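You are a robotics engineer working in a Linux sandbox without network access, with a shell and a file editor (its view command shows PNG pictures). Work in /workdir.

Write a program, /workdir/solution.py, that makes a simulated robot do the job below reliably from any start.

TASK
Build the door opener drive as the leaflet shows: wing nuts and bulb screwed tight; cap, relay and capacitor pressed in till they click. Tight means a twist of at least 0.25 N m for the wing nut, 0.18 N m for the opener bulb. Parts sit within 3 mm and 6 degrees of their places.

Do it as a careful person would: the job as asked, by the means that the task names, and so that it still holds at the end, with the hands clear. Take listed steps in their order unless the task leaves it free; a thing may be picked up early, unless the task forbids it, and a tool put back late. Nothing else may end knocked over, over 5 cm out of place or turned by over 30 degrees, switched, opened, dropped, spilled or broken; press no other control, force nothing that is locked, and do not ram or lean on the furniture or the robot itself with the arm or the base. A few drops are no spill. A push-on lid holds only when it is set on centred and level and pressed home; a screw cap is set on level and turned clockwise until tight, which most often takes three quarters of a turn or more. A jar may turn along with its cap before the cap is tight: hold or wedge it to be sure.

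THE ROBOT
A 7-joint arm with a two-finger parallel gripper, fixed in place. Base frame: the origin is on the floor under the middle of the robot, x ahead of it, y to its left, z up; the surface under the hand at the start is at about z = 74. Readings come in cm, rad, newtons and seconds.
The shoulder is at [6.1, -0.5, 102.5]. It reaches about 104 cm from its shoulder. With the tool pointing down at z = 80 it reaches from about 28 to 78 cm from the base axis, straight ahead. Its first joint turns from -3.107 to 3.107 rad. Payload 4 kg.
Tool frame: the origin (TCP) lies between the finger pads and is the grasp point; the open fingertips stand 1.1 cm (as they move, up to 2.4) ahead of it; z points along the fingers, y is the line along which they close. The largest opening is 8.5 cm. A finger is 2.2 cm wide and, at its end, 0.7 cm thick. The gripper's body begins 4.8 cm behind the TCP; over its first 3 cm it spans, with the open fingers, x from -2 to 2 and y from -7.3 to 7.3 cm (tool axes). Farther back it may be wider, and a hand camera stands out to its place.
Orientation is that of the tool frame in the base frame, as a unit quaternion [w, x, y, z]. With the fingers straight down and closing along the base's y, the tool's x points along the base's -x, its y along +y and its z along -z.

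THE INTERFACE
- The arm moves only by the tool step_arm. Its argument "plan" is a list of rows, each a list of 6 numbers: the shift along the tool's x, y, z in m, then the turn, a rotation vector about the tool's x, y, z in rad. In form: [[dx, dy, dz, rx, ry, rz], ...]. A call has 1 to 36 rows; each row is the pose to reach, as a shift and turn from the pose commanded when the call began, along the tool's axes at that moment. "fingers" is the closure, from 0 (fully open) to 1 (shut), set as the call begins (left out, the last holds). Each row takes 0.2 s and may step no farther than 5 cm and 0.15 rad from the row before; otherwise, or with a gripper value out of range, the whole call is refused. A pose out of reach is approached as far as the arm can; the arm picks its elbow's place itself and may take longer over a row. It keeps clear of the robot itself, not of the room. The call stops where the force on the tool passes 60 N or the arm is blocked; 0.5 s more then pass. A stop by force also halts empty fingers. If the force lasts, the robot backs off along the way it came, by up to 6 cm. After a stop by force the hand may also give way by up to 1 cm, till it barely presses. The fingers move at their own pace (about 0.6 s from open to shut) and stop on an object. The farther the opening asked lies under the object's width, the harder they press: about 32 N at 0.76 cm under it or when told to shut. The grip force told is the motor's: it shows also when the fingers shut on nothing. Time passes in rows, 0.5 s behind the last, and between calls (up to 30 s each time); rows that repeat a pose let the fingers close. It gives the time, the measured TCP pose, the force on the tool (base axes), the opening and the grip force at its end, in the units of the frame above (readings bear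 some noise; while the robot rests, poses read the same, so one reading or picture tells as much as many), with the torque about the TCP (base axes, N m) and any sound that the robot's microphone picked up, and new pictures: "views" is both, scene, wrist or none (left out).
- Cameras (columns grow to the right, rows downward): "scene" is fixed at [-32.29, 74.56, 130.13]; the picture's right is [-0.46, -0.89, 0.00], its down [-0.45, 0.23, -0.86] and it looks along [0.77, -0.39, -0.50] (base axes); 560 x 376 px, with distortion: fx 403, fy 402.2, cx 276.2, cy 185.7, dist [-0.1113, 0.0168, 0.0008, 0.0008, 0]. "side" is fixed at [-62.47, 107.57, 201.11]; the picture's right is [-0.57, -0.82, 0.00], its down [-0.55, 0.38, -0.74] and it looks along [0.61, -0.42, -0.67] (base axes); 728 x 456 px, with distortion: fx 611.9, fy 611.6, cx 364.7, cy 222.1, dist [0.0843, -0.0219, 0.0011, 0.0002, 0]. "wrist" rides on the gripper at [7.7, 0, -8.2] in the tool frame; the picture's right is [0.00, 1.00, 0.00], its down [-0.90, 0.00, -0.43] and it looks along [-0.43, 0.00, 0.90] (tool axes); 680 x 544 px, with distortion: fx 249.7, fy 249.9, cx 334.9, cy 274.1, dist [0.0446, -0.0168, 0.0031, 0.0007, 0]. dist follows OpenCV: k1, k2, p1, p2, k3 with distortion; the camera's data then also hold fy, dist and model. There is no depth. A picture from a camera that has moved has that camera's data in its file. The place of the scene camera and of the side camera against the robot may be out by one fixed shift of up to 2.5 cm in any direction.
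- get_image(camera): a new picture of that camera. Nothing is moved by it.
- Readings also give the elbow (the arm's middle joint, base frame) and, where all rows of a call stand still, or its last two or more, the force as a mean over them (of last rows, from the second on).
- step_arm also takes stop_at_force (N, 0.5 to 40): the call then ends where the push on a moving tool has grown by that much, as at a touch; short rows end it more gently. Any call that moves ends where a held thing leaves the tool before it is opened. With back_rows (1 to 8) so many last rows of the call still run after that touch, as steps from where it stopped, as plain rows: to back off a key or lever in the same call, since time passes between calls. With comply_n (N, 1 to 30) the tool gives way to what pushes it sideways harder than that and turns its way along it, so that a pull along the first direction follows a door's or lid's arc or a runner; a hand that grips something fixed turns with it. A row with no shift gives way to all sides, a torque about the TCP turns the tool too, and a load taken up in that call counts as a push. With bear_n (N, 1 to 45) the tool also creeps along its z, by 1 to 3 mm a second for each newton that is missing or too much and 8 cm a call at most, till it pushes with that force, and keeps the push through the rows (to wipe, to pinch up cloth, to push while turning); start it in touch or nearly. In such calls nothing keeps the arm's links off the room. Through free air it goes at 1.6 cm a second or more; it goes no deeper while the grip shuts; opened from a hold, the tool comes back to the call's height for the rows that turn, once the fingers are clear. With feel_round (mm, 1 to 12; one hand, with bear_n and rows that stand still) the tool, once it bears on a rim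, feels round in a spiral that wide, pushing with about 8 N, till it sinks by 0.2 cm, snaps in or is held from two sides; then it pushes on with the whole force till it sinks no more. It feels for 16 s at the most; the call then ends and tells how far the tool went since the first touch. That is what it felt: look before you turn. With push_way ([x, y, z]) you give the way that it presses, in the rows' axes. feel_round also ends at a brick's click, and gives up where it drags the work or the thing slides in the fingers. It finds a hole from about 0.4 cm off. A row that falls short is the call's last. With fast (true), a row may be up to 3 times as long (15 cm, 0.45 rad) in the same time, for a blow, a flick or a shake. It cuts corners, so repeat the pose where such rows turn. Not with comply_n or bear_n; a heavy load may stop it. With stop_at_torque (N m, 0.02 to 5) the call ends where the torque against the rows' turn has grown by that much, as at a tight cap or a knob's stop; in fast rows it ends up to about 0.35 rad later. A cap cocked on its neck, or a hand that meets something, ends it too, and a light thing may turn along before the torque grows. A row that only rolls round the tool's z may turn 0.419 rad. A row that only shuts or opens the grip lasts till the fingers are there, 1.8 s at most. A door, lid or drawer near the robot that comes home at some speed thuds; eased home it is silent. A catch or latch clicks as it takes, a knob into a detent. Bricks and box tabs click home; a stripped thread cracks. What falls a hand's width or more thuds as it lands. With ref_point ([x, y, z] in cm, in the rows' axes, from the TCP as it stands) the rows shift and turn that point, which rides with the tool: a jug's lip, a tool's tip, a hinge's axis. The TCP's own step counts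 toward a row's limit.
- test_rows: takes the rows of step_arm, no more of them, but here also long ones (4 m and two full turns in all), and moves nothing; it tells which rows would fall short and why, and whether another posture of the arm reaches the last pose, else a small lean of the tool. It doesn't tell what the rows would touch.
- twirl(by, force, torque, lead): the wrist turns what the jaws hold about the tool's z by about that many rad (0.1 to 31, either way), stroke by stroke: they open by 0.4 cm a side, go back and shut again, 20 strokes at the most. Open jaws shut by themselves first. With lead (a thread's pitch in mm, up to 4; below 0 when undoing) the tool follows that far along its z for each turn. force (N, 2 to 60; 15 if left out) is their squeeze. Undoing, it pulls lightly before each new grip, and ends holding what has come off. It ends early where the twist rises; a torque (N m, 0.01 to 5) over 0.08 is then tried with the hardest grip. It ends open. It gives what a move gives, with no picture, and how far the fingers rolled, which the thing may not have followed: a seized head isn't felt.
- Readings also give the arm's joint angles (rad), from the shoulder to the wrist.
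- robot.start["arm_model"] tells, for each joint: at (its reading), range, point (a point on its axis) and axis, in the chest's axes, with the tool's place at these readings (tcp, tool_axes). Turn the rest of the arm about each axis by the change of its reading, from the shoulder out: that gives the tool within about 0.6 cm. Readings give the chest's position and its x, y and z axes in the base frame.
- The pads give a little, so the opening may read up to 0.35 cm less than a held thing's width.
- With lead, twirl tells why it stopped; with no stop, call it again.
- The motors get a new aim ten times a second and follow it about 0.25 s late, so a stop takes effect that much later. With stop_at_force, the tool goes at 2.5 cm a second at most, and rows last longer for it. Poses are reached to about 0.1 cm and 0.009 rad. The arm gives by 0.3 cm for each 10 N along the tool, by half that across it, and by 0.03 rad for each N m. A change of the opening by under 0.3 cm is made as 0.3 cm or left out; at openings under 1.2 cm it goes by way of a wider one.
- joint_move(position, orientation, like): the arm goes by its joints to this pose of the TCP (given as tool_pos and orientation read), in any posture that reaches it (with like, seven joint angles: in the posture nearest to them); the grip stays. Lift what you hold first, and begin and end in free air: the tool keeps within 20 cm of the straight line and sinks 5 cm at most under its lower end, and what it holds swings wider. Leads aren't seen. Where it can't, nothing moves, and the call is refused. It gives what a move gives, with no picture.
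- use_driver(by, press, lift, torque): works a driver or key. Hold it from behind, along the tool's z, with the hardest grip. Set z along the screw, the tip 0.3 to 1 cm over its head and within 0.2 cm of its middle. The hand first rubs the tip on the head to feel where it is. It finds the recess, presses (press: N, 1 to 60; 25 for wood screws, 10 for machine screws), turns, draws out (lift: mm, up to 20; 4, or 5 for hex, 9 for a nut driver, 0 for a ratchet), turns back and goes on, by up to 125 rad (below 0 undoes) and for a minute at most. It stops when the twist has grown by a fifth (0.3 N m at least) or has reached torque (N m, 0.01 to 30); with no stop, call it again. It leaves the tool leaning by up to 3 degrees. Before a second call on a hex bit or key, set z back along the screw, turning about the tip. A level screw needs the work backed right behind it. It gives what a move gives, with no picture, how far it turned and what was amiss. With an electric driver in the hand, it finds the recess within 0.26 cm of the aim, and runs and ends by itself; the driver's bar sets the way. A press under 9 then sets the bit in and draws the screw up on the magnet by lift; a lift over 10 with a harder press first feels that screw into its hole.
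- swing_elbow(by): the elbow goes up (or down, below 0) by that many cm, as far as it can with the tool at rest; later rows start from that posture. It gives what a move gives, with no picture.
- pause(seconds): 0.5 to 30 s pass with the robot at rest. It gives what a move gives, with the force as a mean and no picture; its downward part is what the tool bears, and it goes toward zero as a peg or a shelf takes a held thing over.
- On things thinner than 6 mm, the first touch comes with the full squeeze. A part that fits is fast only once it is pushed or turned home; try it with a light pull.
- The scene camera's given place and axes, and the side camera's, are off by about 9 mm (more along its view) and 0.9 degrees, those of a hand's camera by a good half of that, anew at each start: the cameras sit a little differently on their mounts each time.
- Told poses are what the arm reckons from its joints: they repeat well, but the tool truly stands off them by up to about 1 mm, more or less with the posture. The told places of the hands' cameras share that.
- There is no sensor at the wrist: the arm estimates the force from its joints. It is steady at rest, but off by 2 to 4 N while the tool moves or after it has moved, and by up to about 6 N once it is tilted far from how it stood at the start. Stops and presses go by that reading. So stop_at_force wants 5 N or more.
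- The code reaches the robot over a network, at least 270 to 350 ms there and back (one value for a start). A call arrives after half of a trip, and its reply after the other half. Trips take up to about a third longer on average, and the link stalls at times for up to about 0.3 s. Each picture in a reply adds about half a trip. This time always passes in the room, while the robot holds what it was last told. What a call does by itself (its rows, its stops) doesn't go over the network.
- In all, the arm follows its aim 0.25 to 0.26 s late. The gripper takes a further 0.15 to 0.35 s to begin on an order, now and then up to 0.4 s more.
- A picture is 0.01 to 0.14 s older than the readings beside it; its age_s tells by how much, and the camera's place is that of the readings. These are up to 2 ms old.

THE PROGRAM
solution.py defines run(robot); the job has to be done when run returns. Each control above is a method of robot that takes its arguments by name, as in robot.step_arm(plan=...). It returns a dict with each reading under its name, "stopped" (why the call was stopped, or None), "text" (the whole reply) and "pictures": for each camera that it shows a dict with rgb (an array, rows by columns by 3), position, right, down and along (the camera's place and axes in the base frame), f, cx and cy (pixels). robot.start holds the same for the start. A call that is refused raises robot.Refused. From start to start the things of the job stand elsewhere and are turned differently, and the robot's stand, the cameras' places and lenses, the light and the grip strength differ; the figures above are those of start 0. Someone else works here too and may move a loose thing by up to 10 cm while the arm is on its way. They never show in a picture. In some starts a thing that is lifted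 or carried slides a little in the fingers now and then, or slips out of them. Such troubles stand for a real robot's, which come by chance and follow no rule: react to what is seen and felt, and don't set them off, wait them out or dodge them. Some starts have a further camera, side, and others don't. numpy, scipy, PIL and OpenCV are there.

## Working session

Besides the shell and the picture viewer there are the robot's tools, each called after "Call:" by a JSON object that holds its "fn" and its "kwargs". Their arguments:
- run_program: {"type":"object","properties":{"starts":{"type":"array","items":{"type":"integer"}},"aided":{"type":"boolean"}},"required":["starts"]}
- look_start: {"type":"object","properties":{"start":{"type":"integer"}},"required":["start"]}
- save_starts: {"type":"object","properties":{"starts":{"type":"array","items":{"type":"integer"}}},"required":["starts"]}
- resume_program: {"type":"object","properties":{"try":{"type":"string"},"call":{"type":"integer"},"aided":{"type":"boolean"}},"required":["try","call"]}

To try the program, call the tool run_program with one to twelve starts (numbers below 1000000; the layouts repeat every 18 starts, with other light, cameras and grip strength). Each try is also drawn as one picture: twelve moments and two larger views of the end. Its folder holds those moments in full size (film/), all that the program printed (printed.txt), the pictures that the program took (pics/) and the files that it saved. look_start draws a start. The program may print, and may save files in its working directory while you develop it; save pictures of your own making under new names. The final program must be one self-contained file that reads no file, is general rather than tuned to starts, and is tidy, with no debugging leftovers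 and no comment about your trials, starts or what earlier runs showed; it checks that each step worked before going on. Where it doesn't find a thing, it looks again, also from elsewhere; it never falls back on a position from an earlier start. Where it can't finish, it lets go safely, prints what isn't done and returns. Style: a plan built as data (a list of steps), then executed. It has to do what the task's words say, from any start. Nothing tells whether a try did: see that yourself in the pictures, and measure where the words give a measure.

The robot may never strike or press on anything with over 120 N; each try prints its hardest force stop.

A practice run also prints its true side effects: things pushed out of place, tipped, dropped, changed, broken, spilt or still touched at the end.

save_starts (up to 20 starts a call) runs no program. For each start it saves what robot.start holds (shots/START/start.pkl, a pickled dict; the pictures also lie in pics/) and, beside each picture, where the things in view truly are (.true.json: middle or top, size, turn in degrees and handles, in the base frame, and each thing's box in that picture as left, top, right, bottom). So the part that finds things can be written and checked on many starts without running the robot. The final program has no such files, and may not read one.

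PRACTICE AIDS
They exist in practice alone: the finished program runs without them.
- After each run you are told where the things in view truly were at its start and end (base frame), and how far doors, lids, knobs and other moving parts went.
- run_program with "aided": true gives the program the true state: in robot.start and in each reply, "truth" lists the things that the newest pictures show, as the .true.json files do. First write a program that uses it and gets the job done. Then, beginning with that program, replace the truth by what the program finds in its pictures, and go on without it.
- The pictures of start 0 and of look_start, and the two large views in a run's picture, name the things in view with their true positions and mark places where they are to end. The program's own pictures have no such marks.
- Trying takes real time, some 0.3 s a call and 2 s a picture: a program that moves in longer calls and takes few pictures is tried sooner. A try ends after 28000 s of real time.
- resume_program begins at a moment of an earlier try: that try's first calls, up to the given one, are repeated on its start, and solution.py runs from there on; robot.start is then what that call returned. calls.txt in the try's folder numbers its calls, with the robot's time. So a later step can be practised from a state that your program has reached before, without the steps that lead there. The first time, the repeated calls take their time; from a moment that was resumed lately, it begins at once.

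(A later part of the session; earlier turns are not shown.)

```bash
cd /workdir; ls src dev; wc -l src/*; cat src/a_geometry.py src/b_hand.py
```

```text
dev:
cal.pkl
collect.py
data.py
env.py
fit0.py
found.pkl
lib0.py
m4.pkl
mont.py
pr.py
rec.py
sift.pkl
t1.py
t10.py
t2.py
t3.py
t4.py
t5.py
t6.py
t7.py
t8.py
t9.py
truth.py
vis0.py
ws.py

src:
a_geometry.py
b_hand.py
c_shape.py
cc_kinds.py
d_view.py
e_search.py
f_arm.py
g_room.py
h_grasp.py
k_plan.py
   98 src/a_geometry.py
  111 src/b_hand.py
  223 src/c_shape.py
   64 src/cc_kinds.py
  198 src/d_view.py
  175 src/e_search.py
   58 src/f_arm.py
   66 src/g_room.py
  176 src/h_grasp.py
   49 src/k_plan.py
 1218 total
"""Builds the door opener drive in the order of its leaflet.

The wrist camera is calibrated on the chassis, and every thing is found by matching a model of its
shape and colours to the pictures. PLAN, at the end of the file, lists the steps; each one is
carried out, checked by sight and by feel, and tried again where the check fails.

Lengths are in cm, angles in rad, and poses are 4 x 4 matrices in the robot's base frame.
"""
import itertools
from dataclasses import dataclass, field, replace
from functools import cache
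from math import cos, pi, radians, sin
from operator import itemgetter

import cv2
import numpy as np
from numpy.linalg import inv, norm
from scipy.spatial import cKDTree
from scipy.spatial.transform import Rotation

TABLE_HEIGHT = 74.0
UP = np.array([0.0, 0.0, 1.0])
first = itemgetter(0)


class Setback(Exception):
    """A move or a check did not work out; the step may be tried again."""


# ---------------------------------------------------------------------------------------- geometry

def unit(vectors):
    return vectors / np.maximum(norm(vectors, axis=-1, keepdims=True), 1e-12)


def wrap(angle, period=2 * pi):
    return (angle + period / 2) % period - period / 2


def pose(at=(0, 0, 0), turn=(0, 0, 0)):
    """The pose with the given origin and rotation vector."""
    result = np.eye(4)
    result[:3, :3] = cv2.Rodrigues(np.array(turn, float))[0]
    result[:3, 3] = at
    return result


def shift(x=0.0, y=0.0, z=0.0):
    return pose((x, y, z))


def about_x(angle):
    return pose(turn=(angle, 0, 0))


def about_y(angle):
    return pose(turn=(0, angle, 0))


def about_z(angle):
    return pose(turn=(0, 0, angle))


def frame(at, z_axis, y_hint):
    """The pose at a point whose z is given and whose y lies as near to the hint as it can."""
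    z_axis = unit(np.array(z_axis, float))
    x_axis = unit(np.cross(y_hint, z_axis))
    result = np.eye(4)
    result[:3] = np.column_stack([x_axis, np.cross(z_axis, x_axis), z_axis, at])
    return result


def moved(place, points):
    return np.asarray(points, float) @ place[:3, :3].T + place[:3, 3]


def turn_of(place):
    return Rotation.from_matrix(place[:3, :3]).as_rotvec()


def yaw_of(place):
    return np.arctan2(place[1, 0], place[0, 0])


def tilt_of(place):
    return np.arccos(np.clip(place[2, 2], -1, 1))


def heading(angle):
    return np.array([cos(angle), sin(angle), 0.0])


def distance(one, other):
    return norm(one[:3, 3] - other[:3, 3])


def circle(count):
    return np.arange(count) * 2 * pi / count


# ------------------------------------------------------------------------- the arm's and hand's build

SHOULDER = np.array([6.0, 0.0, 102.5])
UPPER_ARM, FOREARM, HAND_LENGTH = 42.08, 31.43, 30.95
LOWEST_JOINTS = np.array([-2.6, -2.15, -3.0, 0.3, -3.0, -2.0, -3.0])
HIGHEST_JOINTS = np.array([1.7, 2.15, 3.0, 2.48, 3.0, 2.0, 3.0])
SWIVELS = np.array([0.0, -0.4, 0.4, -0.8, 0.8, -1.2, 1.2])
FULL_OPENING = 8.5


def spins(axis, angles):
    """Rotation matrices about the y (1) or z (2) axis, one for each angle."""
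    one, other = (axis + 1) % 3, (axis + 2) % 3
    result = np.zeros((len(angles), 3, 3))
    result[:, axis, axis] = 1
    result[:, one, one] = result[:, other, other] = np.cos(angles)
    result[:, other, one] = np.sin(angles)
    result[:, one, other] = -np.sin(angles)
    return result


def tool_poses(joints):
    """The tool's pose for each row of joint angles."""
    q = np.atleast_2d(joints).T
    upper = spins(2, q[0]) @ spins(1, q[1])
    fore = upper @ spins(2, -q[2]) @ spins(1, q[3])
    hand = fore @ spins(2, -q[4]) @ spins(1, q[5]) @ spins(2, pi - q[6])
    result = np.tile(np.eye(4), (len(hand), 1, 1))
    result[:, :3, :3] = hand
    result[:, :3, 3] = (SHOULDER + UPPER_ARM * upper[:, :, 2] + FOREARM * fore[:, :, 2]
                        + HAND_LENGTH * hand[:, :, 2])
    return result


def wrist_of(tool):
    return tool[:3, 3] - HAND_LENGTH * tool[:3, 2] - SHOULDER


def postures(tool, swivels=SWIVELS):
    """The sets of joint angles that reach a pose: several elbow swivels, both wrist flips."""
    wrist = wrist_of(tool)
    bend = (wrist @ wrist - UPPER_ARM ** 2 - FOREARM ** 2) / (2 * UPPER_ARM * FOREARM)
    if abs(bend) > 1:
        return np.zeros((0, 7))
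    q3 = np.array(swivels, float)
    q4 = np.full_like(q3, np.arccos(bend))
    ahead, aside = FOREARM * np.sin(q4) * np.cos(q3), -FOREARM * np.sin(q4) * np.sin(q3)
    along = UPPER_ARM + FOREARM * bend
    span = np.hypot(ahead, along)
    dip = np.arccos(np.clip(wrist[2] / span, -1, 1))
    q2 = dip - np.arctan2(ahead, along)
    q1 = np.arctan2(wrist[1], wrist[0]) - np.arctan2(aside, span * np.sin(dip))
    fore = spins(2, q1) @ spins(1, q2) @ spins(2, -q3) @ spins(1, q4)
    rest = fore.transpose(0, 2, 1) @ tool[:3, :3]
    q5 = -np.arctan2(rest[:, 1, 2], rest[:, 0, 2])
    q6 = np.arccos(np.clip(rest[:, 2, 2], -1, 1))
    q7 = pi - np.arctan2(rest[:, 2, 1], -rest[:, 2, 0])
    found = wrap(np.vstack([np.column_stack([q1, q2, q3, q4, q5, q6, q7]),
                            np.column_stack([q1, q2, q3, q4, q5 + pi, -q6, q7 + pi])]))
    return found[((found > LOWEST_JOINTS) & (found < HIGHEST_JOINTS)).all(axis=1)]


def strain(joints):
    """How awkward each posture is: elbow swung out, wrist flipped or straight, joints near their ends."""
    q = np.atleast_2d(joints)
    spare = np.minimum(q - LOWEST_JOINTS, HIGHEST_JOINTS - q)
    return (0.8 * abs(q[:, 2]) + 0.3 * abs(q[:, 4]) + 4 * np.maximum(0.3 - spare, 0).sum(axis=1)
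            + 3 * np.maximum(0.35 - abs(q[:, 5]), 0))


def within_reach(tool, reach=70.5):
    """The pose, drawn in level toward the shoulder if the arm would not reach it."""
    wrist = wrist_of(tool)
    allowed = np.sqrt(max(reach ** 2 - wrist[2] ** 2, 0))
    return shift(*-unit(wrist[:2]) * max(norm(wrist[:2]) - allowed, 0)) @ tool


def fingertip(opening):
    """How far the fingertips stand ahead of the TCP."""
    return np.sqrt(5.6 ** 2 - (opening / 2 - 0.6) ** 2) - 3.147


def hand_boxes(opening):
    """Boxes (low corner, high corner) round the hand in the tool frame; the first six are fingers."""
    tip, half = fingertip(opening), opening / 2
    boxes = []
    for wide, thick, back, front in ((1.1, 0.75, 2.0, 0.0), (1.1, 1.45, 4.0, 2.0), (1.6, 3.1, 5.9, 4.0)):
        boxes.append([(-wide, half, tip - back), (wide, half + thick, tip - front)])
        boxes.append([(-wide, -half - thick, tip - back), (wide, -half, tip - front)])
    links = max(6.4, half + 3.1)
    boxes += [[(-2.0, 1.0, -4.8), (2.0, links, tip - 5.9)], [(-2.0, -links, -4.8), (2.0, -1.0, tip - 5.9)],
              [(-2.0, -links, -9.5), (2.0, links, -4.8)],
              [(-5.4, -3.3, -35.0), (5.4, 3.3, -8.0)], [(-3.3, -5.4, -35.0), (3.3, 5.4, -8.0)],
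              [(5.0, -2.5, -12.0), (10.2, 2.5, -6.6)], [(0.0, -4.7, -21.0), (8.5, 4.7, -14.0)]]
    return np.array(boxes)


def corners(boxes):
    picks = np.array(list(itertools.product((0, 1), repeat=3)))
    return boxes[:, picks, np.arange(3)]


def box_gaps(boxes, points):
    """For each box, its distance from the nearest point; below zero where a point is inside."""
    if not len(points):
        return np.full(len(boxes), np.inf)
    beyond = abs(points.T[None] - boxes.mean(axis=1)[:, :, None]) - np.diff(boxes, axis=1)[:, 0, :, None] / 2
    outside = np.sqrt((np.maximum(beyond, 0) ** 2).sum(axis=1))
    return (outside + np.minimum(beyond.max(axis=1), 0)).min(axis=1)
```

```bash
cd /workdir; cat src/c_shape.py src/cc_kinds.py
```

```text
# ------------------------------------------------------------------------------------------ shapes

# The look of each material when it faces up, against the table's: brightness, warmth (red over blue)
# and greenness on a log scale, and the spread of each.
COLOURS = {
    "table": (0.0, -0.06, 0.01, 0.27, 0.17, 0.04),
    "wood": (0.25, 0.1, 0.075, 0.27, 0.13, 0.03),
    "bronze": (0.15, 0.58, 0.18, 0.35, 0.22, 0.06),
    "steel": (0.45, -0.45, 0.0, 0.45, 0.16, 0.05),
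    "grey": (0.1, -0.55, 0.0, 0.35, 0.15, 0.05),
    "white": (0.8, -0.4, 0.02, 0.3, 0.13, 0.05),
    "paper": (0.65, -0.37, 0.01, 0.45, 0.13, 0.05),
    "black": (-0.42, -0.38, -0.02, 0.35, 0.2, 0.06),
    "hole": (-0.7, 0.0, 0.0, 0.6, 0.6, 0.12),
    "red": (0.0, 0.56, -0.38, 0.35, 0.3, 0.12),
    "yellow": (0.35, 0.7, 0.38, 0.35, 0.3, 0.1),
    "green": (-0.05, -0.75, 0.42, 0.35, 0.25, 0.14),
    "blue": (0.1, -1.28, -0.12, 0.35, 0.27, 0.08),
}
SHADE = 0.7  # how much darker a face looks when it stands upright

# How much brighter than the table the uncoloured materials look when they face up.
TONES = {"white": 1.2, "steel": 0.7, "grey": 0.5, "black": -0.6, "hole": -0.61}


@dataclass
class Loft:
    """A skin over a stack of rings, with one material for each band between two rings."""
    rings: np.ndarray
    materials: list
    crisp: bool = True  # whether its edges are exact enough to be looked for in pictures

    def at(self, place):
        return replace(self, rings=moved(place, self.rings))


def lathe(materials, profile, sides=24, crisp=True):
    """A turned body. The profile lists (radius, height); a radius may be given for each side."""
    angles = circle(sides)
    rings = [np.column_stack([radius * np.cos(angles), radius * np.sin(angles), np.full(sides, z)])
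             for radius, z in profile]
    names = materials.split()
    return Loft(np.array(rings), names * (len(rings) - 1) if len(names) == 1 else names, crisp)


def hexagon(across, sides=24):
    """Radii that make a lathe's ring a hexagon with a flat toward y."""
    return across / 2 / np.cos(wrap(circle(sides) - pi / 2, pi / 3))


def prism(material, outline, low, high, crisp=True):
    """An upright prism over a counter-clockwise outline."""
    outline = np.array(outline, float)
    middle = np.tile(outline.mean(axis=0), (len(outline), 1))
    rings = [np.column_stack([ring, np.full(len(ring), z)])
             for ring, z in ((middle, low), (outline, low), (outline, high), (middle, high))]
    return Loft(np.array(rings), [material] * 3, crisp)


def block(material, x, y, z, crisp=True):
    """A box over the given ranges of x, y and z."""
    return prism(material, [(x[0], y[0]), (x[1], y[0]), (x[1], y[1]), (x[0], y[1])], *z, crisp)


def rounded(length, width, radius, steps=4):
    """The outline of a rectangle with round corners."""
    return [(sx * (length / 2 - radius) + radius * cos(angle), sy * (width / 2 - radius) + radius * sin(angle))
            for quarter, (sx, sy) in enumerate(((1, 1), (-1, 1), (-1, -1), (1, -1)))
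            for angle in (quarter + np.linspace(0, 1, steps)) * pi / 2]


def wall(material, outline_at, profile):
    """A wall round a floor plan; the profile lists (inset, height)."""
    rings = [[(x, y, z) for x, y in outline_at(inset)] for inset, z in profile]
    return Loft(np.array(rings), [material] * (len(rings) - 1))


def patch(materials, outline, x, y, z):
    """A label or a hole's mouth on a top face; the materials are the face's and the patch's."""
    rings = [[(x + size * u, y + size * v, z + 0.01) for u, v in outline] for size in (1.02, 1, 0)]
    return Loft(np.array(rings), materials.split())


def disc(radius):
    return [(radius * cos(angle), radius * sin(angle)) for angle in circle(20)]


class Shape:
    """A thing's surface, sampled into points on its faces and on its edges."""

    def __init__(self, *lofts, spacing=0.35):
        faces, edges, triangles = [], [], []
        for loft in lofts:
            rings, names = loft.rings, np.array(loft.materials)
            after = np.roll(rings, -1, axis=1)
            quads = np.stack([rings[:-1], after[:-1], after[1:], rings[1:]], axis=2)
            normals = unit(np.cross(quads[:, :, 2] - quads[:, :, 0], quads[:, :, 3] - quads[:, :, 1]))
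            triangles += [quads[:, :, picks].reshape(-1, 3, 3) for picks in ([0, 1, 2], [0, 2, 3])]
            for band, side in np.ndindex(quads.shape[:2]):
                points, area = self.spread(quads[band, side], spacing)
                faces += [(point, normals[band, side], share, names[band]) for point, share in zip(points, area)]
            if loft.crisp:
                edges += self.edges_of(rings, normals, names, spacing)
        self.points, self.normals, self.areas, materials = map(np.array, zip(*faces))
        self.colours = np.array([COLOURS[name] for name in materials], np.float32)
        self.edges = [np.array(column) for column in zip(*edges)]
        if edges:
            self.edges[3] = np.vectorize(TONES.get, otypes=[float])(self.edges[3], np.nan)
        triangles = np.vstack(triangles)
        self.triangles = triangles[norm(np.cross(*(triangles[:, 1:] - triangles[:, :1]).swapaxes(0, 1)), axis=1) > 1e-9]
        self.vertices = np.unique(self.triangles.reshape(-1, 3).round(3), axis=0)
        self.box = np.array([[self.vertices.min(axis=0), self.vertices.max(axis=0)]])
        self.middle = self.box[0].mean(axis=0)
        self.radius = norm(self.vertices - self.middle, axis=1).max()
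        cloud = np.vstack([self.vertices, *self.edges[:1], self.points])
        self.cloud = cloud[np.unique((cloud / spacing).round(), axis=0, return_index=True)[1]]

    @staticmethod
    def spread(quad, spacing):
        """Points spread evenly over a face, and the area that each stands for."""
        a, b, c, d = quad
        counts = [int(max(norm(p), norm(q)) / spacing / 1.3) + 1 for p, q in ((b - a, c - d), (d - a, c - b))]
        u, v = (grid.reshape(-1, 1) for grid in np.meshgrid(*((np.arange(n) + 0.5) / n for n in counts)))
        area = norm(np.cross((b - a) * (1 - v) + (c - d) * v, (d - a) * (1 - u) + (c - b) * u), axis=1)
        return (a + (b - a) * u) * (1 - v) + (d + (c - d) * u) * v, area / len(u)

    @staticmethod
    def edges_of(rings, normals, names, spacing):
        """Points on edges: place, run, the normals and materials to the left and right, and if it is a crease."""
        found = []
        for band, side in np.ndindex(normals.shape[:2]):
            neighbours = [(rings[band + 1, side], (band, side - 1), (band, side))]
            if band:
                neighbours.append((rings[band, (side + 1) % rings.shape[1]], (band, side), (band - 1, side)))
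            for end, left, right in neighbours:
                run, flatness = end - rings[band, side], normals[left] @ normals[right]
                border = names[left[0]] != names[right[0]]
                if norm(run) > 0.03 and (border or flatness < 0.9999):
                    count = int(norm(run) / spacing) + 1
                    found += [(end - run * (k + 0.5) / count, run / count, (normals[left], normals[right]),
                               (names[left[0]], names[right[0]]), border or flatness < 0.7) for k in range(count)]
        return found

    def hides(self, eye, points):
        """Which points lie behind this shape as seen from the eye (all in the shape's frame)."""
        rays, centre = points - eye, self.middle - eye
        hidden = norm(np.cross(unit(rays), centre), axis=1) < self.radius
        if hidden.any():
            a, b, c = (self.triangles - eye).swapaxes(0, 1)
            sides = np.stack([np.cross(b, c), np.cross(c, a), np.cross(a, b)])
            volume = (sides[0] * a).sum(axis=1)
            facing = volume < -1e-9
            near = rays[hidden].astype(np.float32)
            u, v, w = (sides[:, facing] / volume[facing, None]).astype(np.float32) @ near.T
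            hidden[hidden] = ((u > 0) & (v > 0) & (w > 0) & (u + v + w > 1 + 0.08 / norm(near, axis=1))).any(axis=0)
        return hidden


BOSS, STUDS = (-1.5, -1.8), ((-7.3, -1.8), (4.3, -1.8))
LAMP_SOCKET, CAPACITOR_CLIP, RELAY_SOCKET, GUIDES = (11.8, 4.5), (11.4, -5.2), (-12.2, -5.8), (0.0, 7.0)
ALONG_X = about_y(pi / 2)
WING = prism("steel", [(0.67, 0.4), (1.16, 0.4), (1.87, 1.17), (1.83, 1.93), (1.2, 1.93), (0.67, 1.03)],
             -0.19, 0.19).at(about_x(pi / 2))
TEETH = [(radius * cos(tooth + side), radius * sin(tooth + side)) for tooth in circle(9)
         for radius, side in ((1.42, -0.24), (2.05, -0.03), (2.05, 0.03), (1.42, 0.24))]

SHAPES = {
    "chassis": Shape(
        wall("grey", lambda inset: rounded(33.0 - 2 * inset, 19.0 - 2 * inset, 0.83 - inset),
             [(0, 0), (0, 1.54), (0.28, 1.54), (0.28, 0.4)]),
        lathe("grey", [(1.67, 0.4), (1.67, 1.95), (1.03, 1.95), (1.03, 0.4)]).at(shift(*BOSS)),
        lathe("white white hole", [(1.9, 0.4), (1.9, 3.3), (1.33, 3.3), (1.33, 0.4)]).at(shift(*LAMP_SOCKET)),
        lathe("black", [(2.04, 0.4), (2.04, 2.4), (0, 2.4)]).at(shift(*CAPACITOR_CLIP)),
        block("black", (-1.72, 1.72), (-1.72, 1.72), (0.4, 1.6)).at(shift(*RELAY_SOCKET)),
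        *(lathe("steel", [(0.64, 0.4), (0.64, 7.8), (0.37, 7.8), (0.37, 9.3), (0, 9.3)], 12).at(shift(*stud))
          for stud in STUDS),
        *(block("black", (x - 0.47, x + 0.47), (6.42, 7.58), (0.4, 4.1)) for x in (-4.5, 4.5)),
        *(patch("grey white", rounded(3.03, 0.96, 0, 1), x, y, 0.4) for x, y in ((11.8, 1.7), (11.4, -2.2), (-12.2, -3.1))),
        patch("black white", rounded(2.03, 4.63, 0, 1), -12.37, 2.25, 7.1),
        block("grey", (2.44, 2.98), (1.35, 3.3), (0.4, 4.85)),
        block("black", (-14.0, -10.8), (-0.9, 5.4), (0.4, 7.1), crisp=False),
        lathe("hole", [(0, -16.0), (2.45, -16.0), (2.45, -8.8), (0, -8.8)], 12, False).at(shift(0, 2.25, 4.0) @ ALONG_X),
        lathe("hole", [(0.4, -8.8), (0.4, -4.3), (0.95, -4.3), (0.95, 1.3), (0.4, 1.3), (0.4, 2.4)], 8,
              False).at(shift(0, 2.25, 4.0) @ ALONG_X), spacing=0.6),
    "jig": Shape(block("wood", (-5.05, 9.45), (-2.2, 2.2), (0, 0.6)), block("wood", (-9.45, -5.05), (-2.2, 2.2), (0, 2.5)),
                 patch("wood hole", disc(1.35), -7.25, 0, 2.5),
                 *(block("wood", (x - 0.5, x + 0.5), (-0.6, 0.6), (0.6, 3.6)) for x in (-1.05, 7.95)), spacing=0.55),
    "stand": Shape(block("wood", (-2.5, 2.5), (-2.5, 2.5), (0, 4.5)), patch("wood hole", disc(0.75), 0, 0, 4.5),
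                   spacing=0.55),
    "floor": Shape(block("grey", (-16.2, 16.2), (-9.2, 9.2), (0, 0.4), crisp=False), spacing=1),
    "table": Shape(block("table", (-70, 70), (0, 75), (-0.05, 0)), spacing=3),
    "leaflet": Shape(block("paper", (-21.3, 21.3), (0, 31.6), (-0.1, 0)).at(about_x(radians(57))),
                     prism("paper", [(0, 0), (0, 19.5), (-26.2, 17.3)], -21.5, 21.5, False).at(ALONG_X), spacing=1.2),
    "bearing": Shape(lathe("bronze bronze bronze bronze bronze hole", [
        (0.7, 0), (0.98, 0), (0.98, 1.22), (1.37, 1.22), (1.37, 2.05), (0.7, 2.05), (0.7, 0)])),
    "shaft": Shape(lathe("steel", [(0, 0), (hexagon(1.15, 12), 0), (hexagon(1.15, 12), 10.7),
                                   (0.43, 10.7), (0.43, 11.8), (0, 11.8)], 12)),
    "gear": Shape(lathe("white", [(0.6, 0), (3.1, 0), (3.1, 1.95), (1.2, 1.95)], crisp=False),
                  lathe("white white hole", [(1.28, 1.95), (1.28, 3.13), (hexagon(1.16), 3.13), (hexagon(1.16), 0)]),
                  spacing=0.4),
    "spacer": Shape(lathe("black black black hole", [(0.7, 0), (1.1, 0), (1.1, 1.14), (0.7, 1.14), (0.7, 0)])),
    "bridge": Shape(prism("steel", rounded(14.54, 3.56, 0.78), 0, 0.72),
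                    *(patch("steel hole", disc(radius), x, 0, 0.72) for radius, x in ((1.04, 0), (0.45, -5.8), (0.45, 5.8))),
                    spacing=0.5),
    "nut": Shape(lathe("steel steel steel hole", [(0.42, 0), (0.85, 0), (0.89, 0.87), (0.42, 0.87), (0.42, 0)], 16),
                 WING, WING.at(about_z(pi)), spacing=0.28),
    "sprocket": Shape(prism("black", TEETH, 0, 0.45),
                      lathe("black black hole", [(1.19, 0.45), (1.19, 1.57), (hexagon(1.18), 1.57), (hexagon(1.18), 0.45)])),
    "cap": Shape(lathe("hole red red red red", [(0.45, 1.1), (0.45, 0), (0.88, 0), (0.88, 1.38), (0.72, 1.55), (0, 1.55)]), spacing=0.3),
    "board": Shape(block("green", (-4.49, 4.49), (-0.08, 0.08), (0, 5.78)),
                   block("white", (-2.99, 2.99), (-0.53, 0.53), (5.6, 6.97)),
                   block("black", (-3.6, -1.4), (-1.35, -0.08), (1.2, 3.3)),
                   block("black", (-0.4, 2.1), (-0.3, -0.08), (3.5, 4.6), crisp=False),
                   block("red", (1.4, 3.3), (-0.98, -0.08), (0.9, 2.2)), spacing=0.45),
    "bulb": Shape(lathe("grey " * 4 + "white " * 8, [
        (0, 0), (0.75, 0), (1.18, 0.45), (1.18, 2.33), (1.31, 2.33), (1.52, 3.33), (2.1, 4.93), (2.27, 5.63), (2.3, 6.33),
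        (2.11, 7.03), (1.66, 7.73), (0.9, 8.19), (0, 8.37)]), spacing=0.45),
    "capacitor": Shape(lathe("steel steel steel yellow steel black", [
        (0, 0.06), (1.53, 0.06), (1.71, 0.6), (1.71, 3.0), (1.71, 5.38), (1.71, 6.17), (0, 6.17)]), spacing=0.4),
    "relay": Shape(block("blue", (-1.38, 1.38), (-1.38, 1.38), (0, 2.95))),
}


# ------------------------------------------------------------------------------- the kinds of things

# How far a first guess may be off, as shifts along and turns about x, y and z.
FLAT = (1, 1, 0.02, 0.002, 0.002, 0.2)  # for a thing that stands on the table
LEVEL = (1, 1, 0.5, 0.01, 0.01, 0.2)  # for one that stands on something else
LOOSE = (1, 1, 0.5, 0.15, 0.15, 0.2)  # for one that may lean on something


def tipped(*degrees):
    """For each tilt about a thing's x, the direction in the thing that then points up."""
    return tuple((0.0, sin(radians(tilt)), cos(radians(tilt))) for tilt in degrees)


@dataclass(frozen=True)
class Grip:
    """A place on a thing's z axis where the pads may hold it."""
    width: float
    height: float
    depth: float  # how far the fingertips should pass that place
    lowest: float = -np.inf  # the height in the thing that the pads must stay above
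    sides: int = 24  # the number of directions in which the jaws may close there
    turned: tuple = (0, 0, 0)  # takes the thing's y to the first of them


@dataclass
class Kind:
    """How a kind of thing is found and held."""
    material: str  # the colour that gives it away
    size: float  # of a blob of that colour
    height: float  # of that blob
    rests: tuple  # the directions in it that may point up, the usual one first
    grips: tuple = ()  # the first is the one to fit it with
    folds: int = 0  # how many ways it fits in a turn about its z; 0 if it is round
    yaws: int = 24  # how many ways of facing are tried in a full turn
    spread: tuple = FLAT

    def facings(self, up):
        """The turns about the vertical that look different."""
        if abs(up[2]) < 0.999:
            return circle(self.yaws)
        return circle(self.yaws)[:self.yaws // self.folds if self.folds else 1]


KINDS = {
    "jig": Kind("wood", 7, 0.8, tipped(0), folds=1, yaws=48),
    "stand": Kind("wood", 5, 4.5, tipped(0), folds=4),
    "shaft": Kind("steel", 3, 1.0, tipped(90), (Grip(1.2, 9.6, 1.1, sides=6),), 6, 48),
    "bridge": Kind("steel", 5, 1.3, tipped(0), (Grip(3.56, 0.4, 0.75, sides=2),), 2, 48, LEVEL),
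    "board": Kind("green", 7, 1.5, ((-0.088, 0.992, -0.092), *tipped(-80, 65, 0)),
                  (Grip(6.05, 6.55, 0.4, 6.1, 2, (0, 0, pi / 2)), Grip(6.97, 3.485, 0.4, sides=2, turned=(pi / 2, 0, 0))),
                  1, 24, LOOSE),
    "gear": Kind("white", 6, 2.0, tipped(0, 90, 180), (Grip(2.58, 2.75, 0.55, 2.2), Grip(6.3, 1.0, 0.7)), 6, 36),
    "bulb": Kind("white", 4.5, 2.6, tipped(80), (Grip(4.5, 6.1, 1.1), Grip(4.5, 6.1, 1.1, sides=2, turned=(0.4, 0, 0)))),
    "capacitor": Kind("yellow", 3, 2.6, tipped(90, 0, 180), (Grip(3.4, 4.5, 1.1), Grip(6.15, 3.1, 0.9, sides=2, turned=(pi / 2, 0, 0)))),
    "relay": Kind("blue", 3, 2.4, tipped(0), (Grip(2.78, 2.1, 0.8, sides=4),), 4),
    "cap": Kind("red", 2, 1.3, tipped(0, 90, 180), (Grip(1.76, 1.0, 0.55),)),
    "bearing": Kind("bronze", 2.7, 1.8, tipped(0, 72, 180), (Grip(2.72, 1.75, 0.36, 1.38), Grip(2.72, 1.6, 0.7))),
    "sprocket": Kind("black", 3.5, 0.8, tipped(0, 128, 180), (Grip(2.4, 1.2, 0.5, 0.68), Grip(4.0, 0.25, 0.5)), 3, 36),
    "spacer": Kind("black", 2.2, 1.0, tipped(0, 90), (Grip(2.2, 0.75, 0.53),)),
    "nut": Kind("steel", 2.2, 1.0, tipped(0, 108), 
                (Grip(0.39, 1.55, 0.45, 1.05, 2), Grip(3.7, 1.5, 0.7, sides=2, turned=(0, 0, pi / 2)), Grip(1.78, 0.5, 0.3, sides=2)), 2),
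}
```

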